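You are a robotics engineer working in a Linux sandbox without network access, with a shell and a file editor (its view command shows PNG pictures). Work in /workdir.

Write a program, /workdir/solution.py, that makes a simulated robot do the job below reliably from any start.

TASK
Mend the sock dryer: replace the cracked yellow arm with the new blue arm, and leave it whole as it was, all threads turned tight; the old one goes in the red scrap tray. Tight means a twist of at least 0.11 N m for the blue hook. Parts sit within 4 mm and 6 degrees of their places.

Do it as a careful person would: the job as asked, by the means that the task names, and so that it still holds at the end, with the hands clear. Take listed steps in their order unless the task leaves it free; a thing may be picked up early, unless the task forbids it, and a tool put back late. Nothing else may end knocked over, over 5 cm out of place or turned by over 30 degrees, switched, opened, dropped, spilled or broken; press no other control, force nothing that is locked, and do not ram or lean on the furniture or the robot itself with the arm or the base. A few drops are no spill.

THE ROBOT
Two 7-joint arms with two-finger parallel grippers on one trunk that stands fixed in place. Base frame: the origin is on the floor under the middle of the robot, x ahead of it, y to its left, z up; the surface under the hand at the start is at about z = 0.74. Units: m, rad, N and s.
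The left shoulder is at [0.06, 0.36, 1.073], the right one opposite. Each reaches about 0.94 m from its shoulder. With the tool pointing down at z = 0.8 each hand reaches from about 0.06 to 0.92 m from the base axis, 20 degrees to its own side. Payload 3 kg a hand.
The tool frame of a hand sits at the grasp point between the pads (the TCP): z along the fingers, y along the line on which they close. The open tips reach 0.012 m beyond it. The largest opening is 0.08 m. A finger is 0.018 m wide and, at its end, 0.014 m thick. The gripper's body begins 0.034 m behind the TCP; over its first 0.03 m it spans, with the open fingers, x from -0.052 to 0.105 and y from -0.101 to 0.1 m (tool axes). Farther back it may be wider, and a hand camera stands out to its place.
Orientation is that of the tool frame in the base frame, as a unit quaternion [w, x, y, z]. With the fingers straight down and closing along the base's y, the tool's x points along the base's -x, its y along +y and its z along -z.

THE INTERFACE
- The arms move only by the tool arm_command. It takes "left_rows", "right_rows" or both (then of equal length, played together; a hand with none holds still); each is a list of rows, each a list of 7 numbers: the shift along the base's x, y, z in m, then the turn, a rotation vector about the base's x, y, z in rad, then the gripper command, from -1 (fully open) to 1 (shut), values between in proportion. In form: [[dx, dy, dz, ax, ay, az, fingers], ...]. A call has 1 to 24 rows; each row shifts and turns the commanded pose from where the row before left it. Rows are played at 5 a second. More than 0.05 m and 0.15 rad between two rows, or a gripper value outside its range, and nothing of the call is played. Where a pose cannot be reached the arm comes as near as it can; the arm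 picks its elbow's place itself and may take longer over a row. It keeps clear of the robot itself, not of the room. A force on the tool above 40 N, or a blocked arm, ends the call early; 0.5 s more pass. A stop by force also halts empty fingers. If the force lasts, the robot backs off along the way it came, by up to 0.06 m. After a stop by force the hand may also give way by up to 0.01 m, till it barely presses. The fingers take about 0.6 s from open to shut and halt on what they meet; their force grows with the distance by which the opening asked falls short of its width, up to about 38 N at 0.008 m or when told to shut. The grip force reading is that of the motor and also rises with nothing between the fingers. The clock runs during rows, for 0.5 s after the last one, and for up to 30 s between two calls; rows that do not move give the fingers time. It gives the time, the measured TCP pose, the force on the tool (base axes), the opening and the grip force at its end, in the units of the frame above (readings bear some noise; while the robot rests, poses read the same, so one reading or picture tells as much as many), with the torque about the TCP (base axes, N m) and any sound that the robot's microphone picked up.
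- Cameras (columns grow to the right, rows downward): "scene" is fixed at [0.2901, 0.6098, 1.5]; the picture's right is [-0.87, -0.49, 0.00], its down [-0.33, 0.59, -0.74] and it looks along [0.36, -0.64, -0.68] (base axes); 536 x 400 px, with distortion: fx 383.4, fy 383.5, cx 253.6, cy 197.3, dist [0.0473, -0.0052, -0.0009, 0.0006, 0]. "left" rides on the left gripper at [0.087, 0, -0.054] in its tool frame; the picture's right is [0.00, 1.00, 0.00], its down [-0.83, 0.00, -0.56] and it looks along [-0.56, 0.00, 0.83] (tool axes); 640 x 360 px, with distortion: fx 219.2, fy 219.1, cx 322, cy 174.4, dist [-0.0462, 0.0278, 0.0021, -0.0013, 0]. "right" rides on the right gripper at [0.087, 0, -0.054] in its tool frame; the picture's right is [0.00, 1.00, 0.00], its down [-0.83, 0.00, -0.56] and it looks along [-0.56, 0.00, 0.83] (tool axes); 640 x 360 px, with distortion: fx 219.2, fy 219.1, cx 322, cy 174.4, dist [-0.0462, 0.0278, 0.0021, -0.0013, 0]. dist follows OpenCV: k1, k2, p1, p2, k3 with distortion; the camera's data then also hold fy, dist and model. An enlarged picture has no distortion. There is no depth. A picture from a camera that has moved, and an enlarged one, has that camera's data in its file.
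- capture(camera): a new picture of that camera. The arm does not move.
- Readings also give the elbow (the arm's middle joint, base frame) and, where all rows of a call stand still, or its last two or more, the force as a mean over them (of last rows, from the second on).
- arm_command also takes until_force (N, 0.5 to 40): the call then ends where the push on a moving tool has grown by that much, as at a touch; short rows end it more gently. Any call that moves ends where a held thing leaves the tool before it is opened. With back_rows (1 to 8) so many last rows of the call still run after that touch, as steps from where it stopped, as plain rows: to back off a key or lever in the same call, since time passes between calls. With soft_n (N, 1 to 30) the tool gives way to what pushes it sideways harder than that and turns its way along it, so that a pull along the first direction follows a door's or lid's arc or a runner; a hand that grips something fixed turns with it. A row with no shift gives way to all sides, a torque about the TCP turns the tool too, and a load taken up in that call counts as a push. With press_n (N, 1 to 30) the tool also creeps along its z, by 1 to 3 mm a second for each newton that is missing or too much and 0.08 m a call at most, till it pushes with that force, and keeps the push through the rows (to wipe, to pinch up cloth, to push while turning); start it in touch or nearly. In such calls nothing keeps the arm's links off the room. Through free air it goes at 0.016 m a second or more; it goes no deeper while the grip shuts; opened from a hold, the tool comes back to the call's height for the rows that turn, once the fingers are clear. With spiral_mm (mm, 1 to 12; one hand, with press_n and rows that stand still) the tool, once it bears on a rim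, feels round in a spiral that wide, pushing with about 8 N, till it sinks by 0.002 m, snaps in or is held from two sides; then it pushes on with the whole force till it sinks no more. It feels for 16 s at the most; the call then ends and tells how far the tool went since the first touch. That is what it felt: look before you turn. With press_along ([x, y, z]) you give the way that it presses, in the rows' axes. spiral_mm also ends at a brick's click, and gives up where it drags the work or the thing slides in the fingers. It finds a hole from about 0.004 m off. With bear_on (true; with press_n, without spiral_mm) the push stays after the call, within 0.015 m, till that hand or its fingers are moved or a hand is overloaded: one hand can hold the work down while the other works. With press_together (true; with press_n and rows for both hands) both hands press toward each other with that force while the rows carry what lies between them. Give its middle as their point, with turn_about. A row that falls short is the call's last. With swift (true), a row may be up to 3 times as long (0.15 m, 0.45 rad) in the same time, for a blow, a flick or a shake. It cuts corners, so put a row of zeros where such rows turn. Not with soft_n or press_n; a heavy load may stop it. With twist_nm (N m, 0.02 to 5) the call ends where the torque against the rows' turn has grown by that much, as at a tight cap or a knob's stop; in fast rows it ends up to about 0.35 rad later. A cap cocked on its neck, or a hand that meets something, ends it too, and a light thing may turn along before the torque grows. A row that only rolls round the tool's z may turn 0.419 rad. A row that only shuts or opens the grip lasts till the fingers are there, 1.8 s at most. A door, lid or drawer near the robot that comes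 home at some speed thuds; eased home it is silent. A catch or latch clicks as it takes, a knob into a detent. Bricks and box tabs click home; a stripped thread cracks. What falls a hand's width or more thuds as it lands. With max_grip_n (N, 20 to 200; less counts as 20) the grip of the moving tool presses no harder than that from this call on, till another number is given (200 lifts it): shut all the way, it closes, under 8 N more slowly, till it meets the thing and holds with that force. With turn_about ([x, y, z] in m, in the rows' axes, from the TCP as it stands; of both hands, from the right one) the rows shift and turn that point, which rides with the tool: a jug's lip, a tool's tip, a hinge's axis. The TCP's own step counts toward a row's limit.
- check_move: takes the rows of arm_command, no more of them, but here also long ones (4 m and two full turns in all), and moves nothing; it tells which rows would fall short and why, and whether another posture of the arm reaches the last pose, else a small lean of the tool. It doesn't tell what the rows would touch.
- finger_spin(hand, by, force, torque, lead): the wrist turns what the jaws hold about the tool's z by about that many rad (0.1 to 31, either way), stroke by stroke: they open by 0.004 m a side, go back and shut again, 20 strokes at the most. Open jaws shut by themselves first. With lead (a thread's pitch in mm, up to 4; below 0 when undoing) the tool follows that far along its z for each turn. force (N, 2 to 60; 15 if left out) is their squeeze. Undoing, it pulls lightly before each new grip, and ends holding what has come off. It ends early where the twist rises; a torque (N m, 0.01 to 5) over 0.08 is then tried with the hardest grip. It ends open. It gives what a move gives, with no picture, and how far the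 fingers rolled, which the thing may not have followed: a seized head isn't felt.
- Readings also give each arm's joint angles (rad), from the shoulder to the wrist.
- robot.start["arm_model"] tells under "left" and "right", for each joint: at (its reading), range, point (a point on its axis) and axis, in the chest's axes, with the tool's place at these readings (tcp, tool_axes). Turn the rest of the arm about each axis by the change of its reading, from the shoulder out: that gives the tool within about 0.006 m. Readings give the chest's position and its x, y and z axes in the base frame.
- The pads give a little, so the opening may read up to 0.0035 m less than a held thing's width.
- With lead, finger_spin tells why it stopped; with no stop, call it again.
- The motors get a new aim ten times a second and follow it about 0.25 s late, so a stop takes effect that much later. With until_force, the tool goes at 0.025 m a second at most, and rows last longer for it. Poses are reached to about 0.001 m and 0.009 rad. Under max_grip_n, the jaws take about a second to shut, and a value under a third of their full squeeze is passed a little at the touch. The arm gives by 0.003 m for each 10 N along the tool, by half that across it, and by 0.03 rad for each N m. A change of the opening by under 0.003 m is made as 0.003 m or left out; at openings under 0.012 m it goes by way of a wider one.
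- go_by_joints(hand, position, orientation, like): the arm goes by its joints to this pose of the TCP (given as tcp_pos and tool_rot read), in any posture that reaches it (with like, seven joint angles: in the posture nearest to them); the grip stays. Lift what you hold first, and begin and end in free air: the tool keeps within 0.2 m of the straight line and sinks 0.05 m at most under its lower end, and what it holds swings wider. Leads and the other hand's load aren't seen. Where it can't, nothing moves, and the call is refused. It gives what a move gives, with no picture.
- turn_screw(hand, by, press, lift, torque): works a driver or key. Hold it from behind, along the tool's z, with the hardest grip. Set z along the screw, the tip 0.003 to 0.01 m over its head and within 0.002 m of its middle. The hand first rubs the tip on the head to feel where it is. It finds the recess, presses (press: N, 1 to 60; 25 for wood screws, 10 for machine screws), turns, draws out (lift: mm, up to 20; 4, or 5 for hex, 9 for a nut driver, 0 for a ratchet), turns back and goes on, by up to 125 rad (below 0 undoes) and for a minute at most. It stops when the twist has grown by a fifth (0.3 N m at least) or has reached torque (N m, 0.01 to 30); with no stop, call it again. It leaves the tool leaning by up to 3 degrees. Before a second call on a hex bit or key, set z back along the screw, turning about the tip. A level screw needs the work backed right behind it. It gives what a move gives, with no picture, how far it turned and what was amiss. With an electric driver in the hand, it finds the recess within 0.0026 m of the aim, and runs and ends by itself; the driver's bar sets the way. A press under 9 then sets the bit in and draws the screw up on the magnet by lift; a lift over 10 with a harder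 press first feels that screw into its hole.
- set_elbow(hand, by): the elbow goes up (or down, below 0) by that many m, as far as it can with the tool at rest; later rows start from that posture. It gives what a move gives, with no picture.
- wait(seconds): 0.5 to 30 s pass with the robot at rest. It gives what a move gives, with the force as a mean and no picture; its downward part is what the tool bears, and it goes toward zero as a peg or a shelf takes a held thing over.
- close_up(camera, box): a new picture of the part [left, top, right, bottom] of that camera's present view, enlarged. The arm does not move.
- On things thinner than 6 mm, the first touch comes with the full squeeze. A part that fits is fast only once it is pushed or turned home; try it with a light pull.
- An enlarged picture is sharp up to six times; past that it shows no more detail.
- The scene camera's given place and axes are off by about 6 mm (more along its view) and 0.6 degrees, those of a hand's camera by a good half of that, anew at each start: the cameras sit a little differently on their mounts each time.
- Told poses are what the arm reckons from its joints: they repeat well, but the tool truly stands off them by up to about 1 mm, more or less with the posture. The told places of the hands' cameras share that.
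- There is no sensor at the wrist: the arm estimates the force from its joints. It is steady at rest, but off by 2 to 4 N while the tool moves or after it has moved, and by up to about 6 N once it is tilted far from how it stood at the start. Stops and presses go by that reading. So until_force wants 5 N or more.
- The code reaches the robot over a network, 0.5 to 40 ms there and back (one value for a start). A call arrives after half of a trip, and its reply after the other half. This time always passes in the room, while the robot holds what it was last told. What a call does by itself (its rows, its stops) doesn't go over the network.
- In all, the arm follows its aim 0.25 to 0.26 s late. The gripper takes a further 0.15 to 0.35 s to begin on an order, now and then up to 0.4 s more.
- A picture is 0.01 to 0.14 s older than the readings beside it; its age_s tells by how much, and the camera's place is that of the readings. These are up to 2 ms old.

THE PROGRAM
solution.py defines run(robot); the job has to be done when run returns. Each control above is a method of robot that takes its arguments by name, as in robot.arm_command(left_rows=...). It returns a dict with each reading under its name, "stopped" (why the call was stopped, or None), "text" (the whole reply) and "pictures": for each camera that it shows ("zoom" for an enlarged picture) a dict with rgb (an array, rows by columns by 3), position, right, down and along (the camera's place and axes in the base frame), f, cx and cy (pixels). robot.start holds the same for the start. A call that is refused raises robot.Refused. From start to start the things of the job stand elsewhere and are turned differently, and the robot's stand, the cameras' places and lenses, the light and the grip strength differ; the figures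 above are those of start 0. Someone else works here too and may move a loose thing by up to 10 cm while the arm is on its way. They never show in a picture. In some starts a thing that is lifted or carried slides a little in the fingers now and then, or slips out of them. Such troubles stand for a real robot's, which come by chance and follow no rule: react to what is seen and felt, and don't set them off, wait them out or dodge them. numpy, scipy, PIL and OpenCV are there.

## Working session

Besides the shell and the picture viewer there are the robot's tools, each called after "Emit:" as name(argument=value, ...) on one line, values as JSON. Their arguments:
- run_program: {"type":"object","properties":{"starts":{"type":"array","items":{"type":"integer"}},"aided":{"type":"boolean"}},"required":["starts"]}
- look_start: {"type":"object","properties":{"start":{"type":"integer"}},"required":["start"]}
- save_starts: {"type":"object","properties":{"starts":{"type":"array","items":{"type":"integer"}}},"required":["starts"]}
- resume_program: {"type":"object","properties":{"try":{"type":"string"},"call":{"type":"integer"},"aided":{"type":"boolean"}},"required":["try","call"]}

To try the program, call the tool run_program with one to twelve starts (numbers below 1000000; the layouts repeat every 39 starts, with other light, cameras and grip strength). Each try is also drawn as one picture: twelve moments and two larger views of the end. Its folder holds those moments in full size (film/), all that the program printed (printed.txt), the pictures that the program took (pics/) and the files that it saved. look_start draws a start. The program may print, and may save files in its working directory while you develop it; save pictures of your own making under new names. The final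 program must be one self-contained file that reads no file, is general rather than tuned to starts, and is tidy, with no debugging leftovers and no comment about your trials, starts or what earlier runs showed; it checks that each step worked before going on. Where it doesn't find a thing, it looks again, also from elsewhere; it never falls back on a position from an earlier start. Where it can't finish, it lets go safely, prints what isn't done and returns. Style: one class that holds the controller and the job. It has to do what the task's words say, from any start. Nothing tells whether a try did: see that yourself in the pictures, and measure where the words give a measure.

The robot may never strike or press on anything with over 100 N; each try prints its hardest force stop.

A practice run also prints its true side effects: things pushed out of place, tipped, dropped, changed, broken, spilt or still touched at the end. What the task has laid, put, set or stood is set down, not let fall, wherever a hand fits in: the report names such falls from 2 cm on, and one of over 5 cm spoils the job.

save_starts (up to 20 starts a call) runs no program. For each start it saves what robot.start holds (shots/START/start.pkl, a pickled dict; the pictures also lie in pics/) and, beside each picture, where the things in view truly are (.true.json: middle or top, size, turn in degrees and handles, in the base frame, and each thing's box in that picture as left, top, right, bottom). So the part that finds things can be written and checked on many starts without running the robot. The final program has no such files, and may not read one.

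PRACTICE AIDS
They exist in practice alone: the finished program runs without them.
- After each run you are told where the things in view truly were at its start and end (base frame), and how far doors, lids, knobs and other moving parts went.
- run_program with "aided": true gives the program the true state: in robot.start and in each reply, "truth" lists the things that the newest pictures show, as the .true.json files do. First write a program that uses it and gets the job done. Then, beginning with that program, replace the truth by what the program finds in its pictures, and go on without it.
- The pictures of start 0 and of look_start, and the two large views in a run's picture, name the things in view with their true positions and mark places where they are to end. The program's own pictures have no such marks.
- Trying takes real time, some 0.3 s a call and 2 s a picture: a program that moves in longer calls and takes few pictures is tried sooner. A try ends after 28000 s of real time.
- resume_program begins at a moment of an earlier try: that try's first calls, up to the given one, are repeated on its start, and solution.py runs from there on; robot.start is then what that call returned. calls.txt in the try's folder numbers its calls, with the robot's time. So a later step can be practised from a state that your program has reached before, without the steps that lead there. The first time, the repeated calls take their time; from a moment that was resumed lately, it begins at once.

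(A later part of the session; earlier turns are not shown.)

```bash
cd /workdir && wc -l src/main.py && cat dev.sh lg.sh final.sh && cat dev.py
```

```text
1081 src/main.py
#!/bin/bash
# usage: dev.sh [DRAW]
{ cat src/main.py; echo; echo "DRAW=${1:-0}"; echo "STEPS='take_off_hook take_off_lid scrap_old_arm fit_new_arm put_on_lid put_on_hook'.split()"; cat dev.py; [ -n "$2" ] && cat $2; } > solution.py
python3 -m pyflakes src/main.py 2>/dev/null; python3 -c "import ast;ast.parse(open('solution.py').read())"
#!/bin/bash
# lg.sh run [from-pattern] : compact log
f=$(ls -d runs/$1*| head -1)/log.txt
sed -n "/${2:-survey}/,\$p" $f | grep -v '^ *[0-9.]* #[0-9]* *\. ' | sed -e 's/  */ /g' -e 's/(\(right\|left\), \[[^]]*\]/(\1/' | cut -c1-${W:-170}
#!/bin/bash
cp src/main.py solution.py


# ======== development hooks (never part of the final file) ========
import functools, time, pickle, traceback
_LOG = open('log.txt', 'w')
_depth = [0]
_J = [None]
def L(*a):
    t = _J[0].now['time'] if _J[0] else 0
    print(f"{t:6.1f} #{_N[0]:<4}" + '  ' * _depth[0], *a, file=_LOG, flush=True)
_N = [0]
def P(T):
    if T is None: return 'None'
    return f"[{T[0,3]*1e3:.1f} {T[1,3]*1e3:.1f} {T[2,3]*1e3:.1f} | {' '.join('%.1f'%v for v in Rotation.from_matrix(T[:3,:3]).as_euler('ZYX',degrees=True))}]"
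def F(x):
    if isinstance(x, np.ndarray) and x.shape == (4, 4): return P(x)
    if isinstance(x, np.ndarray): return str(x.round(4)) if x.size < 13 else f'arr{x.shape}'
    if isinstance(x, (float, np.floating)): return f'{x:.4f}'
    if isinstance(x, dict): return 'view'
    if isinstance(x, (tuple, list)): return '(' + ', '.join(F(v) for v in x) + ')' if len(x) < 7 else f'list{len(x)}'
    return str(x)
def _state(j, hand):
    n = j.now
    return f"tcp {P(j.tool(hand) @ j.DOWN)} F{n[hand+'_contact_force']} M{n[hand+'_moment']} op {n[hand+'_opening']}"
def _trace(name, state=False, args=True, head=True):
    f = getattr(DryerRepair, name)
    @functools.wraps(f)
    def g(self, *a, **k):
        desc = name + '(' + (', '.join(F(v) for v in a) if args else '') + ')'
        if head: L('>', desc)
        _depth[0] += head
        try: r = f(self, *a, **k)
        except Exception as e:
            _depth[0] -= head; L('!', name, repr(e)); raise
        _depth[0] -= head
        if r is not None or state or not head:
            L('<', name if head else desc, '=', F(r), _state(self, a[0]) if state else '')
        return r
    setattr(DryerRepair, name, g)
for n in STEPS + 'survey calibrate locate free_spot pick_up put_aside let_in unscrew screw_on lay_in_tray'.split(): _trace(n)
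for n in 'feel settle turn_hook is_fast regrip release'.split(): _trace(n, state=True, head=False)
for n in ['spot']: _trace(n, args=False, head=False)
_trace('examine', args=False, head=False)
def _after(name, fn):
    f = getattr(DryerRepair, name)
    def g(self, *a, **k):
        pre = (dict(self.dryer), dict(self.held))
        r = f(self, *a, **k); fn(self, pre, *a); return r
    setattr(DryerRepair, name, g)
_after('solve_mount', lambda j, pre, h, *a: L('mount', h, P(inv(j.told_mount[h]) @ j.mount[h]), 'dryer', P(j.dryer[h])))
_after('measure_dryer', lambda j, pre, h: L('dryer', P(j.dryer[h]), 'change', P(inv(pre[0][h]) @ j.dryer[h])))
_after('measure_grip', lambda j, pre, h: L('grip change(tool frame)', P(j.held[h][1] @ inv(pre[1][h][1])), 'now', P(j.tool(h) @ j.held[h][1])))
_fit = DryerRepair.fit
_K = [0]
def _fit2(self, models, poses, doubt, reach=0.008):
    x, shares = _fit(self, models, poses, doubt, reach)
    if DRAW:
        for (view, pieces, colour, hiders), pose, sh in zip(models, poses(x), shares):
            im = np.clip(view['rgb'], 0, 255).astype(np.uint8).copy()
            pts, nrm = self.outline(view, pose, pieces, hiders)
            for u in self.pixels(view, apply(pose, pts)):
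                cv2.circle(im, tuple(int(v) for v in u * 8), 7, (0, 255, 0), -1, cv2.LINE_AA, 3)
            cv2.putText(im, f'{sh:.2f}', (5, 350), 0, 0.6, (255, 0, 0), 2)
            cv2.imwrite(f'fit_{_N[0]:03d}_{_K[0]:03d}.jpg', im[..., ::-1]); _K[0] += 1
    return x, shares
DryerRepair.fit = _fit2
class _Spy:
    def __init__(s, r): s._r = r; s.start = r.start; s.Refused = r.Refused; s.last = {}
    def __getattr__(s, n):
        f = getattr(s._r, n)
        def g(**k):
            _N[0] += 1
            r = f(**k)
            if r.get('stopped'): L('STOP', r['stopped'][:90])
            if DRAW > 1 and n == 'arm_command':
                h = 'left' if 'left_rows' in k else 'right'
                L('      .', len(k[h + '_rows']), (np.sum(k[h + '_rows'], 0)[:3] * 1e3).round(1), '->', (np.array(r[h + '_tcp_pos']) * 1e3).round(1), r[h + '_contact_force'], h[0], np.round(r[h + '_joint angles'], 2).tolist())
            extra = [l for l in r['text'].split('\n') if l and not l.startswith(('left_', 'right_', 'time', 'chest', 'stopped in', 'right joints', 'left joints'))]
            if extra and n not in ('capture', 'close_up'): L('TEXT', extra)
            if n in ('capture', 'close_up') and r.get('truth'):
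                tr = r['truth'] if isinstance(r['truth'], list) else r['truth']['things']
                for t in tr:
                    if 'centre' not in t: continue
                    key = t['name']; val = (t['centre'], t['yaw'], t.get('tilt'))
                    old = s.last.setdefault(key, [])
                    if val not in (old if key == 'blue arm' else old[-1:]):
                        old.append(val); L('   TRUTH', key, *val)
            return r
        return g
def run(robot):
    t0 = time.process_time()
    j = _J[0] = DryerRepair(_Spy(robot))
    try: j.run()
    except Exception as e:
        L(traceback.format_exc()); print('CRASH', repr(e))
    L('cpu', time.process_time() - t0)
```

```bash
cd /workdir && sed -n 1,520p src/main.py
```

```text
"""Mend the sock dryer: swap the cracked yellow arm for the new blue one.

The hook is unscrewed, the hub lid lifted off, the old arm laid in the scrap tray, the new
arm let into its slot, and lid and hook are put back and tightened.  All parts are found by
fitting the outlines of simple solid models to the hand cameras' pictures.
Poses are 4 x 4 matrices; lengths are in m, angles in rad.
"""
import cv2
import numpy as np
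from numpy.linalg import inv, norm
from scipy.spatial import cKDTree
from scipy.spatial.transform import Rotation


def frame(shift=(0, 0, 0), turn=(0, 0, 0)):
    """Pose from a shift and a rotation vector or matrix."""
    turn = np.asarray(turn, float)
    pose = np.eye(4)
    pose[:3, :3] = turn if turn.ndim == 2 else cv2.Rodrigues(turn)[0]
    pose[:3, 3] = shift
    return pose


def apply(pose, points):
    return np.asarray(points, float) @ pose[:3, :3].T + pose[:3, 3]


def rotvec(pose):
    return Rotation.from_matrix(pose[:3, :3]).as_rotvec()


def heading(pose):
    """The part of a pose's rotation that is a turn about the vertical."""
    _, _, z, w = Rotation.from_matrix(pose[:3, :3]).as_quat()
    return wrap(2 * np.arctan2(z, w))


def tilt(pose):
    return np.arccos(np.clip(pose[2, 2], -1, 1))


def wrap(angle, period=2 * np.pi):
    return (angle + period / 2) % period - period / 2


def raised(pose, by):
    return frame((0, 0, by)) @ pose


def box(xs, ys, zs, bevel=0.0):
    """Corner points of a box, with rounded edges if a bevel is given."""
    cuts = [(0, 1, 1), (1, 0, 1), (1, 1, 0), (.3, .3, 1), (.3, 1, .3), (1, .3, .3)]
    cuts = bevel * np.array(cuts if bevel else cuts[:1])
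    return np.vstack([np.array([x, y, z]) + cuts * (i, j, k)
                      for i, x in zip((1, -1), sorted(xs))
                      for j, y in zip((1, -1), sorted(ys))
                      for k, z in zip((1, -1), sorted(zs))])


def lathe(profile, sides=36):
    """Corner points of a solid of revolution about z; profile holds (radius, z) pairs."""
    a = np.arange(sides) * 2 * np.pi / sides
    return np.vstack([np.c_[r * np.cos(a), r * np.sin(a), np.full(sides, z)] for r, z in profile])


def wire(path, radius):
    """Convex pieces of a round wire along a path in the x-z plane."""
    path = np.array(path)
    ways = np.gradient(path, axis=0)
    ways /= norm(ways, axis=1)[:, None]
    c, s = radius * np.cos(np.arange(12) * np.pi / 6), radius * np.sin(np.arange(12) * np.pi / 6)
    rings = [np.c_[x - c * dz, s, z + c * dx] for (x, z), (dx, dz) in zip(path, ways)]
    return [np.vstack(rings[i:i + 2]) for i in range(len(rings) - 1)]


class DryerRepair:
    """Robot control, vision and the job."""

    SIDE = {"left": 1, "right": -1}
    DOWN = np.diag([-1.0, 1.0, -1.0, 1.0])
    REACH = 0.795                    # from the shoulder, with the fingers pointing down
    TABLE_COLOUR = np.array([136.0, 120.0, 91.0])

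    # The dryer's frame: middle of the hub's top, x along the slot to be mended.
    HUB_HEIGHT, SLOT_START, ARM_SAG = 0.081, 0.016, 0.025
    HUB = lathe([(0.039, -0.05), (0.039, 0.0)], 16)
    STUD = lathe([(0.004, 0.0), (0.004, 0.033)], 8)
    PITCH = 0.00125
    # An arm's frame: top of the bar's inner end, x along the bar.
    BAR = box((0, 0.157), (-0.005, 0.005), (-0.0118, 0), 0.0014)
    TENON = box((0, 0.012), (-0.0048, 0.0048), (-0.038, -0.01), 0.001)
    PEGS = [np.vstack([box((x - 0.009, x + 0.009), (-0.005, 0.005), (-0.024, -0.02)),
                       box((x - 0.003, x + 0.003), (-0.005, 0.005), (-0.07, -0.066))])
            for x in (0.079, 0.142)]
    RACK_HEIGHT = 0.092
    RACK = [box((-0.01, 0.024), (-0.014, 0.014), (-0.092, -0.013)),
            box((0.104, 0.116), (-0.01, 0.01), (-0.092, -0.013)),
            box((-0.012, 0.125), (-0.015, 0.015), (-0.092, -0.085))]
    # Lid, hook and tray have their frames in the middle of their undersides.
    LID_HEIGHT = 0.018
    LID = [lathe([(0.04, 0), (0.04, 0.005)]), lathe([(0.016, 0.005), (0.016, 0.018)], 16)]
    HOOK = [lathe([(0.015, 0), (0.015, 0.016), (0.0127, 0.0195), (0.006, 0.0223)], 12)] + wire(
        [(0, 0.02), (0, 0.032)] + [(0.021 * np.cos(a), 0.0593 + 0.021 * np.sin(a))
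                                   for a in np.radians(np.linspace(-128, -385, 15))], 0.0039)
    TRAY = [np.vstack([box((-0.115, 0.115), (-0.075, 0.075), (0.024, 0.03), 0.003),
                       box((-0.104, 0.104), (-0.064, 0.064), (0, 0.004))])]
    TRAY_FLOOR = 0.004

    # name: (colour, pieces of that colour, other pieces)
    THINGS = {"hook": ("blue", HOOK, []),
              "lid": ("grey", LID, []),
              "old arm": ("yellow", [BAR, TENON] + PEGS, []),
              "new arm": ("blue", [BAR, TENON], PEGS),
              "tray": ("red", TRAY, [])}
    # name: (grasp point in the thing's frame, width there, opening on the way to it)
    GRASPS = {"hook": ((0, 0, 0.08), 0.008, 0.04),
              "lid": ((0, 0, 0.0205), 0.032, 0.054),
              "old arm": ((0.114, 0, -0.004), 0.01, 0.032),
              "new arm": ((0.077, 0, -0.004), 0.01, 0.032)}

    def __init__(self, robot):
        self.robot = robot
        self.now = robot.start
        self.table = 0.74
        self.jaws = dict.fromkeys(self.SIDE, -1.0)
        self.shoulder, self.roll_range, self.told_mount, self.mount, self.gain = {}, {}, {}, {}, {}
        for hand in self.SIDE:
            model = robot.start["arm_model"][hand]
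            self.shoulder[hand] = np.add(robot.start["chest position"], model["point"][0])
            self.roll_range[hand] = np.sort(self.SIDE[hand] * np.array(model["range"][-1]))
            picture = robot.start["pictures"][hand]
            self.told_mount[hand] = inv(self.tool(hand)) @ self.told_camera(picture)
            self.mount[hand] = self.told_mount[hand]
            self.gain[hand] = self.white_balance(picture)
        self.dryer = {}              # hand: the dryer's pose as that hand sees it
        self.pose = {}               # name: last known pose of a thing that is not in a hand
        self.held = {}               # hand: (name, pose of the thing in the tool's frame)
        self.rack = None
        self.hook_seat = None        # the tight hook's pose in the dryer's frame
        self.hook_turn = 0.0         # how far the hook had to be turned to come off
        self.done = []

    # ------------------------------------------------------------------ moving

    def tool(self, hand):
        w, x, y, z = self.now[hand + "_tool_rot"]
        return frame(self.now[hand + "_tcp_pos"], Rotation.from_quat([x, y, z, w]).as_matrix())

    def opening(self, hand):
        return self.now[hand + "_opening"]

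    def pointing_down(self, place, yaw):
        """Tool pose with the fingers down and the camera looking along yaw."""
        return frame(place, (0, 0, yaw)) @ self.DOWN

    def azimuth(self, hand, place):
        dx, dy = place[:2] - self.shoulder[hand][:2]
        return np.arctan2(dy, dx)

    def stretch(self, hand, pose):
        """How far out the wrist is at this tool pose."""
        return norm(apply(pose, (0, 0, -0.1))[:2] - self.shoulder[hand][:2])

    def roll(self, hand, pose):
        """How far the wrist is turned from the middle of its range at this tool pose."""
        middle = self.azimuth(hand, pose[:3, 3]) + self.roll_range[hand].mean()
        return wrap(heading(pose @ self.DOWN) - middle)

    def roll_limit(self, hand):
        return np.ptp(self.roll_range[hand]) / 2 - 0.2

    def can_reach(self, hand, pose):
        return 0.22 < self.stretch(hand, pose) < self.REACH and abs(self.roll(hand, pose)) < self.roll_limit(hand)

    def play(self, hand, steps, **options):
        """Play rows of (shift, turn) with the present grip; returns why they stopped, if they did."""
        rows = [[*map(float, step), self.jaws[hand]] for step in steps]
        for first in range(0, len(rows), 24):
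            self.now = self.robot.arm_command(**{hand + "_rows": rows[first:first + 24]}, **options)
            if self.now["stopped"]:
                break
        return self.now["stopped"]

    def follow(self, hand, poses, **options):
        poses = [self.tool(hand)] + list(poses)
        return self.play(hand, [np.r_[b[:3, 3] - a[:3, 3], rotvec(b @ inv(a))]
                                for a, b in zip(poses, poses[1:])], **options)

    def line(self, hand, start, goal, step):
        """Poses on a straight line that turn the wrist the way its range allows."""
        ends = [pose @ self.DOWN for pose in (start, goal)]
        yaws = [heading(end) for end in ends]
        leans = [rotvec(frame(turn=(0, 0, -yaw)) @ end) for yaw, end in zip(yaws, ends)]
        turn = wrap(yaws[1] - yaws[0])
        if abs(turn) > 0.3:
            turn += 2 * np.pi * round((self.roll(hand, goal) - self.roll(hand, start) - turn) / (2 * np.pi))
        shift = goal[:3, 3] - start[:3, 3]
        rows = max(norm(shift) / step, (abs(turn) + norm(leans[1] - leans[0])) / 0.13)
        pace = np.ones(max(1, int(np.ceil(rows))))
        if rows > 2:
            pace = np.r_[0.5, pace, 0.5]
        return [frame(start[:3, 3] + t * shift, (0, 0, yaws[0] + t * turn))
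                @ frame(turn=leans[0] + t * (leans[1] - leans[0])) @ self.DOWN
                for t in np.cumsum(pace) / pace.sum()]

    def go(self, hand, goal, step=0.04, **options):
        return self.follow(hand, self.line(hand, self.tool(hand), goal, step), **options)

    def move(self, hand, goal, step=0.04):
        """Move through free air; anything that stops the arm is a fault."""
        for _ in range(3):
            stopped = self.go(hand, goal, step)
            self.check_grip(hand)
            if stopped:
                raise RuntimeError(f"the {hand} arm was stopped: {stopped}")
            if norm(self.tool(hand)[:3, 3] - goal[:3, 3]) < 0.006:
                return
        raise RuntimeError(f"the {hand} hand cannot reach {goal[:3, 3].round(3)}")

    def settle(self, hand, goal, point=(0, 0, 0)):
        """Move, then correct until the given point of the tool is right to a fraction of a mm."""
        self.move(hand, goal)
        for _ in range(5):
            tool = self.tool(hand)
            turn = rotvec(goal @ inv(tool))
            miss = apply(goal, point) - apply(tool, point)
            if norm(miss) < 0.0004 and norm(turn) < 0.01:
                break
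            self.play(hand, [0.6 * np.r_[goal[:3, 3] - tool[:3, 3], turn] if norm(turn) >= 0.01
                             else 0.6 * np.r_[miss, 0, 0, 0]])

    def travel(self, hand, goal, height=0.0):
        """Rise to a height that clears everything, cross over and come down to the goal."""
        start = self.tool(hand)
        top = max(self.table + max(height, 0.21), goal[2, 3])
        poses = [start]
        for pose in (raised(start, max(0.0, top - start[2, 3])), raised(goal, top - goal[2, 3]), goal):
            if norm(pose - poses[-1]) > 0.002:
                poses += self.line(hand, poses[-1], pose, 0.04)
        if len(poses) > 1:
            stopped = self.follow(hand, poses[1:])
            self.check_grip(hand)
            if stopped:
                raise RuntimeError(f"the {hand} arm was stopped: {stopped}")
        if norm(self.tool(hand)[:3, 3] - goal[:3, 3]) > 0.006:
            self.move(hand, goal)

    def feel(self, hand, goal, force=8):
        """Go slowly toward the goal until something bears; returns the distance left."""
        left = np.inf
        for _ in range(3):
            stopped = self.go(hand, goal, 0.004, until_force=force)
            self.check_grip(hand)
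            before, left = left, norm(self.tool(hand)[:3, 3] - goal[:3, 3])
            if not stopped or before - left < 0.0007:
                break
        return left

    def set_opening(self, hand, width):
        self.jaws[hand] = float(np.clip(1 - width / 0.04, -1, 1))
        self.play(hand, [np.zeros(6)] * 3)

    def check_grip(self, hand):
        """Raise LookupError if the thing that the hand should hold has left it."""
        if hand in self.held:
            name, in_hand = self.held[hand]
            if self.opening(hand) < 0.5 * self.GRASPS[name][1]:
                del self.held[hand]
                self.pose[name] = self.tool(hand) @ in_hand
                raise LookupError(f"the {name} slipped out of the {hand} hand")

    def release(self, hand, width):
        name, in_hand = self.held.pop(hand)
        self.pose[name] = self.tool(hand) @ in_hand
        self.set_opening(hand, width)

    def park(self, hand):
        home = self.pointing_down(np.r_[self.shoulder[hand][:2] + (0.27, 0), self.table + 0.33], 0)
        if norm(self.tool(hand) - home) > 0.03:
            self.travel(hand, home)

    def work_with(self, hand):
        self.park(self.other(hand))

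    def other(self, hand):
        return "left" if hand == "right" else "right"

    # ------------------------------------------------------------------ pictures

    @staticmethod
    def told_camera(picture):
        axes = np.array([picture["right"], picture["down"], picture["along"]]).T
        return frame(picture["position"], Rotation.from_matrix(axes).as_matrix())

    def white_balance(self, picture):
        """Colour gains that give the table top, which fills the middle of the view, its usual colour."""
        rows, columns = picture["rgb"].shape[:2]
        patch = cv2.blur(picture["rgb"].astype(np.float32), (5, 5))
        patch = patch[rows // 5:3 * rows // 5, columns // 3:2 * columns // 3].reshape(-1, 3) + 1
        hue = np.log(patch[:, [0, 2]] / patch[:, 1:2])
        trials = hue[::97]
        alike = norm(hue[None, ::7] - trials[:, None], axis=2) < 0.05
        usual = trials[alike.sum(1).argmax()]
        return self.TABLE_COLOUR / np.median(patch[norm(hue - usual, axis=1) < 0.08], axis=0)

    def view(self, hand, picture):
        """A picture without distortion or colour cast, with the tool's pose when it was taken."""
        rgb, f = picture["rgb"], picture["f"]
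        seen = np.ones(rgb.shape[:2], np.uint8)
        if "dist" in picture:
            lens = [np.array([[f, 0, picture["cx"]], [0, fy, picture["cy"]], [0, 0, 1]])
                    for fy in (picture["fy"], f)]
            maps = cv2.initUndistortRectifyMap(lens[0], np.array(picture["dist"]), None, lens[1],
                                               seen.shape[::-1], cv2.CV_32FC1)
            rgb = cv2.remap(rgb, *maps, cv2.INTER_LINEAR, borderMode=cv2.BORDER_REPLICATE)
            seen = cv2.remap(seen, *maps, cv2.INTER_NEAREST)
        seen[max(0, int(picture["cy"] + 0.76 * f)):] = 0
        seen = cv2.erode(seen, np.ones((9, 9), np.uint8), borderValue=0)
        rgb = cv2.GaussianBlur(rgb.astype(np.float32), (0, 0), 0.7) * np.float32(self.gain[hand])
        return {"hand": hand, "rgb": rgb, "seen": seen, "f": f, "centre": np.array([picture["cx"], picture["cy"]]),
                "tool": self.told_camera(picture) @ inv(self.told_mount[hand]),
                "opening": self.opening(hand), "masks": {}}

    def look(self, hand, points=None):
        """Take a picture with a hand's camera; given points, an enlarged one that holds them."""
        if points is None:
            return self.view(hand, self.robot.capture(camera=hand)["pictures"][hand])
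        wide = self.robot.start["pictures"][hand]
        size = np.array(wide["rgb"].shape[1::-1])
        lens = {"f": wide["f"], "centre": np.array([wide["cx"], wide["cy"]])}
        pixels = np.clip(self.pixels(lens, apply(inv(self.tool(hand) @ self.mount[hand]), points)), 0, size)
        low, high = pixels.min(0), pixels.max(0)
        span = size * np.clip(((high - low + 30) / size).max(), 0.2, 0.9)
        corner = np.clip((low + high - span) / 2, 0, size - span)
        reply = self.robot.close_up(camera=hand, box=[int(v) for v in (*corner, *(corner + span))])
        return self.view(hand, reply["pictures"]["zoom"])

    def camera(self, view):
        return view["tool"] @ self.mount[view["hand"]]

    @staticmethod
    def pixels(view, points):
        """Picture coordinates of points given in the camera's frame."""
        return points[..., :2] / np.maximum(points[..., 2:], 0.01) * view["f"] + view["centre"]

    @staticmethod
    def mask(view, colour):
        """How much each pixel looks like the named colour, from 0 to 1."""
        if colour not in view["masks"]:
            logs = np.log(cv2.GaussianBlur(view["rgb"], (0, 0), 0.8) + 6)
            red, blue = logs[..., 0] - logs[..., 1], logs[..., 2] - logs[..., 1]
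            dark = np.percentile(logs[::4, ::4, 1], 75) - logs[..., 1]
            tests = {"blue": [(blue - red, 0.2, 0.55)],
                     "yellow": [(blue, -0.38, -0.52), (red, 0.35, 0.25)],
                     "red": [(red, 0.55, 0.8)],
                     "brown": [(red, 0.08, 0.16), (red, 0.8, 0.6), (dark, 0.3, 0.55)],
                     "grey": [(blue - red, -0.32, -0.18), (blue - red, 0.4, 0.2), (dark, 1.1, 0.8)],
                     "black": [(dark, 0.6, 1.1), (abs(blue - red), 0.6, 0.4)],
                     "table": [(np.hypot(red - 0.12, blue + 0.26), 0.08, 0.05), (dark, 1.0, 0.8)]}[colour]
            view["masks"][colour] = np.float32(np.prod(
                [np.clip((value - no) / (yes - no), 0, 1) for value, no, yes in tests], axis=0))
        return view["masks"][colour]

    def shadow(self, view, pieces):
        """The pixels covered by convex pieces given in the camera's frame."""
        image = np.zeros_like(view["seen"])
        for piece in pieces:
            if piece[:, 2].max() > 0.012:
                corners = np.clip(self.pixels(view, piece), -4000, 4000) * 8
                cv2.fillConvexPoly(image, cv2.convexHull(corners.round().astype(np.int32)), 1, shift=3)
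        return image

    @staticmethod
    def fingers(opening, margin=0.0012):
        """The two pads and the two finger stems in the tool's frame."""
        pads, stems = [], []
        for side in (1, -1):
            def across(near, far):
                return side * (opening / 2 + near), side * (opening / 2 + far)
            pads.append(box((-0.0092 - margin, 0.0088 + margin), across(0.0001, 0.0093 + 5 * margin),
                            (-0.0052 - margin, 0.0095 + margin)))
            stems.append(np.vstack([box((-0.0105, 0.0105), across(0.008, 0.018), (-0.012, -0.004)),
                                    box((-0.014, 0.014), across(0.014, 0.04), (-0.06, -0.034))]))
        return pads, stems

    def in_the_way(self, view, pieces=()):
        """The fingers and the given pieces of the room, in the camera's frame."""
        to_camera = inv(self.mount[view["hand"]])
        pads, stems = self.fingers(view["opening"])
        return ([apply(to_camera, piece) for piece in pads + stems]
                + [apply(to_camera @ inv(view["tool"]), piece) for piece in pieces])

    # ------------------------------------------------------------------ fitting models

    def outline(self, view, pose, pieces, hiders):
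        """Points on a model's visible outline (in its own frame) and the outward directions there."""
        placed = [apply(pose, piece) for piece in pieces]
        points, normals = [np.zeros((0, 3))], [np.zeros((0, 2))]
        for piece, corners in zip(pieces, placed):
            if corners[:, 2].min() < 0.012:
                continue
            flat = self.pixels(view, corners)
            a = cv2.convexHull(np.float32(flat), returnPoints=False).ravel()
            b = np.roll(a, -1)
            sides = flat[b] - flat[a]
            lengths = norm(sides, axis=1)
            ends = np.r_[0, np.cumsum(lengths)]
            along = np.arange(2.5, ends[-1], 5)
            i = np.searchsorted(ends, along) - 1
            t = (along - ends[i]) / lengths[i]
            t = t * corners[a[i], 2] / (t * corners[a[i], 2] + (1 - t) * corners[b[i], 2])
            points.append(piece[a[i]] + t[:, None] * (piece[b[i]] - piece[a[i]]))
            normals.append(sides[i, ::-1] * (1, -1) / lengths[i, None])
        points, normals = np.vstack(points), np.vstack(normals)
        flat = self.pixels(view, apply(pose, points))
        clear = view["seen"] & ~self.shadow(view, hiders)
        free = clear & ~self.shadow(view, placed)
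        keep = (self.sample(clear, flat - 2 * normals) > 0) & (self.sample(free, flat + 3 * normals) > 0)
        return points[keep], normals[keep]

    @staticmethod
    def sample(image, pixels):
        """The image's values at the nearest pixels; 0 outside it."""
        column, row = np.moveaxis(pixels.round().astype(int), -1, 0)
        rows, columns = image.shape
        inside = (column >= 0) & (column < columns) & (row >= 0) & (row < rows)
        return image[row.clip(0, rows - 1), column.clip(0, columns - 1)] * inside

    def edges(self, view, colour, pixels, normals, reach):
        """Along each normal: how far off the colour ends, and whether it does within reach."""
        half = int(np.ceil(reach.max())) + 6
        steps = np.arange(-half, half + 1)
        grid = [np.float32(pixels[:, k:k + 1] + normals[:, k:k + 1] * steps) for k in (0, 1)]
        member, rgb = (cv2.remap(image, *grid, cv2.INTER_LINEAR, borderMode=cv2.BORDER_REPLICATE)
                       for image in (self.mask(view, colour), view["rgb"]))
        drop = cv2.filter2D(member, -1, np.float32([[1, 1, 1, 0, 0, 0, -1, -1, -1]]) / 3,
                            borderType=cv2.BORDER_REPLICATE)
        slope = norm(np.gradient(rgb, axis=1), axis=2)
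        off = np.abs(steps) / reach[:, None]
        score = np.maximum(drop, 0) * np.sqrt(slope) * (1 - off ** 2 / 2) * (off <= 1)
        row = np.arange(len(pixels))
        best = score.argmax(1).clip(3, 2 * half - 3)
        found = (drop[row, best] > 0.35) & (score[row, best] > 0)
        best += slope[row[:, None], best[:, None] + (-1, 0, 1)].argmax(1) - 1
        a, b, c = (slope[row, best + k] for k in (-1, 0, 1))
        return steps[best] + np.clip((a - c) / (2 * np.minimum(a - 2 * b + c, -1e-3)), -1, 1), found

    def fit(self, models, poses, doubt, reach=0.008):
        """Find the parameters that lay the models' outlines on the edges in their pictures.

        models: (view, pieces, colour, hiders) each; poses(parameters): each model's pose in its
        camera's frame; doubt: how far from zero each parameter may plausibly be.
        Returns the parameters and, for each model, the share of its outline that was matched.
        """
        doubt = np.array(doubt, float)
        x = np.zeros(len(doubt))
        for reach in np.r_[np.geomspace(reach, 0.0012, 5), 0.0012]:
            matches = []
            for (view, pieces, colour, hiders), pose in zip(models, poses(x * doubt)):
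                points, normals = self.outline(view, pose, pieces, hiders)
                placed = apply(pose, points)
                flat, scale = self.pixels(view, placed), view["f"] / placed[:, 2]
                offset, found = np.zeros(0), np.zeros(0, bool)
                if len(points):
                    offset, found = self.edges(view, colour, flat, normals, np.maximum(reach * scale, 2.5))
                matches.append((points[found], normals[found], (flat + normals * offset[:, None])[found],
                                scale[found], len(points)))

            def misfit(x):
                return np.concatenate([((self.pixels(model[0], apply(pose, match[0])) - match[2]) * match[1]).sum(1)
                                       for model, pose, match in zip(models, poses(x * doubt), matches)])

            scale = np.concatenate([match[3] for match in matches])
            noise = np.hypot(0.35, 0.0001 * scale)
            errors = misfit(x)
            slopes = np.stack([(misfit(x + 1e-3 * unit) - errors) / 1e-3 for unit in np.eye(len(x))], 1)
            step = np.zeros(len(x))
            for round_ in range(8):
                width = np.maximum(0.5 * reach * scale * 0.7 ** round_, 1.5 * noise)
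                weight = 0.2 / (noise * (1 + ((errors + slopes @ step) / width) ** 2)) ** 2
                step = -np.linalg.solve(slopes.T @ (slopes * weight[:, None]) + np.eye(len(x)),
                                        slopes.T @ (weight * errors) + x)
            x = x + step
        hits = np.split(np.abs(misfit(x)) < 3.5 * noise, np.cumsum([len(match[0]) for match in matches])[:-1])
        return x * doubt, np.array([hit.sum() / max(match[4], 15) for hit, match in zip(hits, matches)])

    def refine(self, views, pieces, colour, pose, doubt, axes=None, hiders=(), reach=0.008):
        """Fit one model's pose; doubt is its shift and turn along the given axes."""
        axes = pose if axes is None else axes

        def moved(x):
            return axes @ frame(x[:3], x[3:]) @ inv(axes) @ pose

        to_cameras = [inv(self.camera(view)) for view in views]
        x, shares = self.fit([(view, pieces, colour, self.in_the_way(view, hiders)) for view in views],
                             lambda x: [to_camera @ moved(x) for to_camera in to_cameras], doubt, reach)
        return moved(x), shares.mean()

    def from_above(self, view, image, height, corner, cells, cell):
        """An image redrawn as a map of the level plane at the given height."""
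        xs, ys = np.meshgrid(corner[0] + cell * np.arange(cells), corner[1] + cell * np.arange(cells))
        points = apply(inv(self.camera(view)), np.dstack([xs, ys, np.full(xs.shape, height)]))
        flat = np.float32(self.pixels(view, points))
        return cv2.remap(np.float32(image), flat[..., 0], flat[..., 1], cv2.INTER_LINEAR) * (points[..., 2] > 0.02)

    def match(self, view, image, pieces, poses, middle, radius):
        """Slide each level pose of a model over the table; (score, pose) for each, the best first."""
        cell = 0.002 if radius < 0.3 else 0.003
        eye = self.camera(view)[:3, 3]
        centre = np.mean([piece.mean(0) for piece in pieces], axis=0)
        half = int(norm(np.vstack(pieces) - centre, axis=1).max() * 1.5 / cell) + 8
        cells = 2 * (half + int(radius / cell)) + 1
        corner = middle[:2] - cell * (cells // 2)
        maps, found = {}, []
        for pose in poses:
            pose = frame(np.r_[middle[:2] - apply(pose, centre)[:2], 0]) @ pose
            height = round(apply(pose, centre)[2], 3)
            if height not in maps:
                maps[height] = np.float32(self.from_above(view, image, height, corner, cells, cell))
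            shape = np.zeros((2 * half + 1,) * 2, np.uint8)
```

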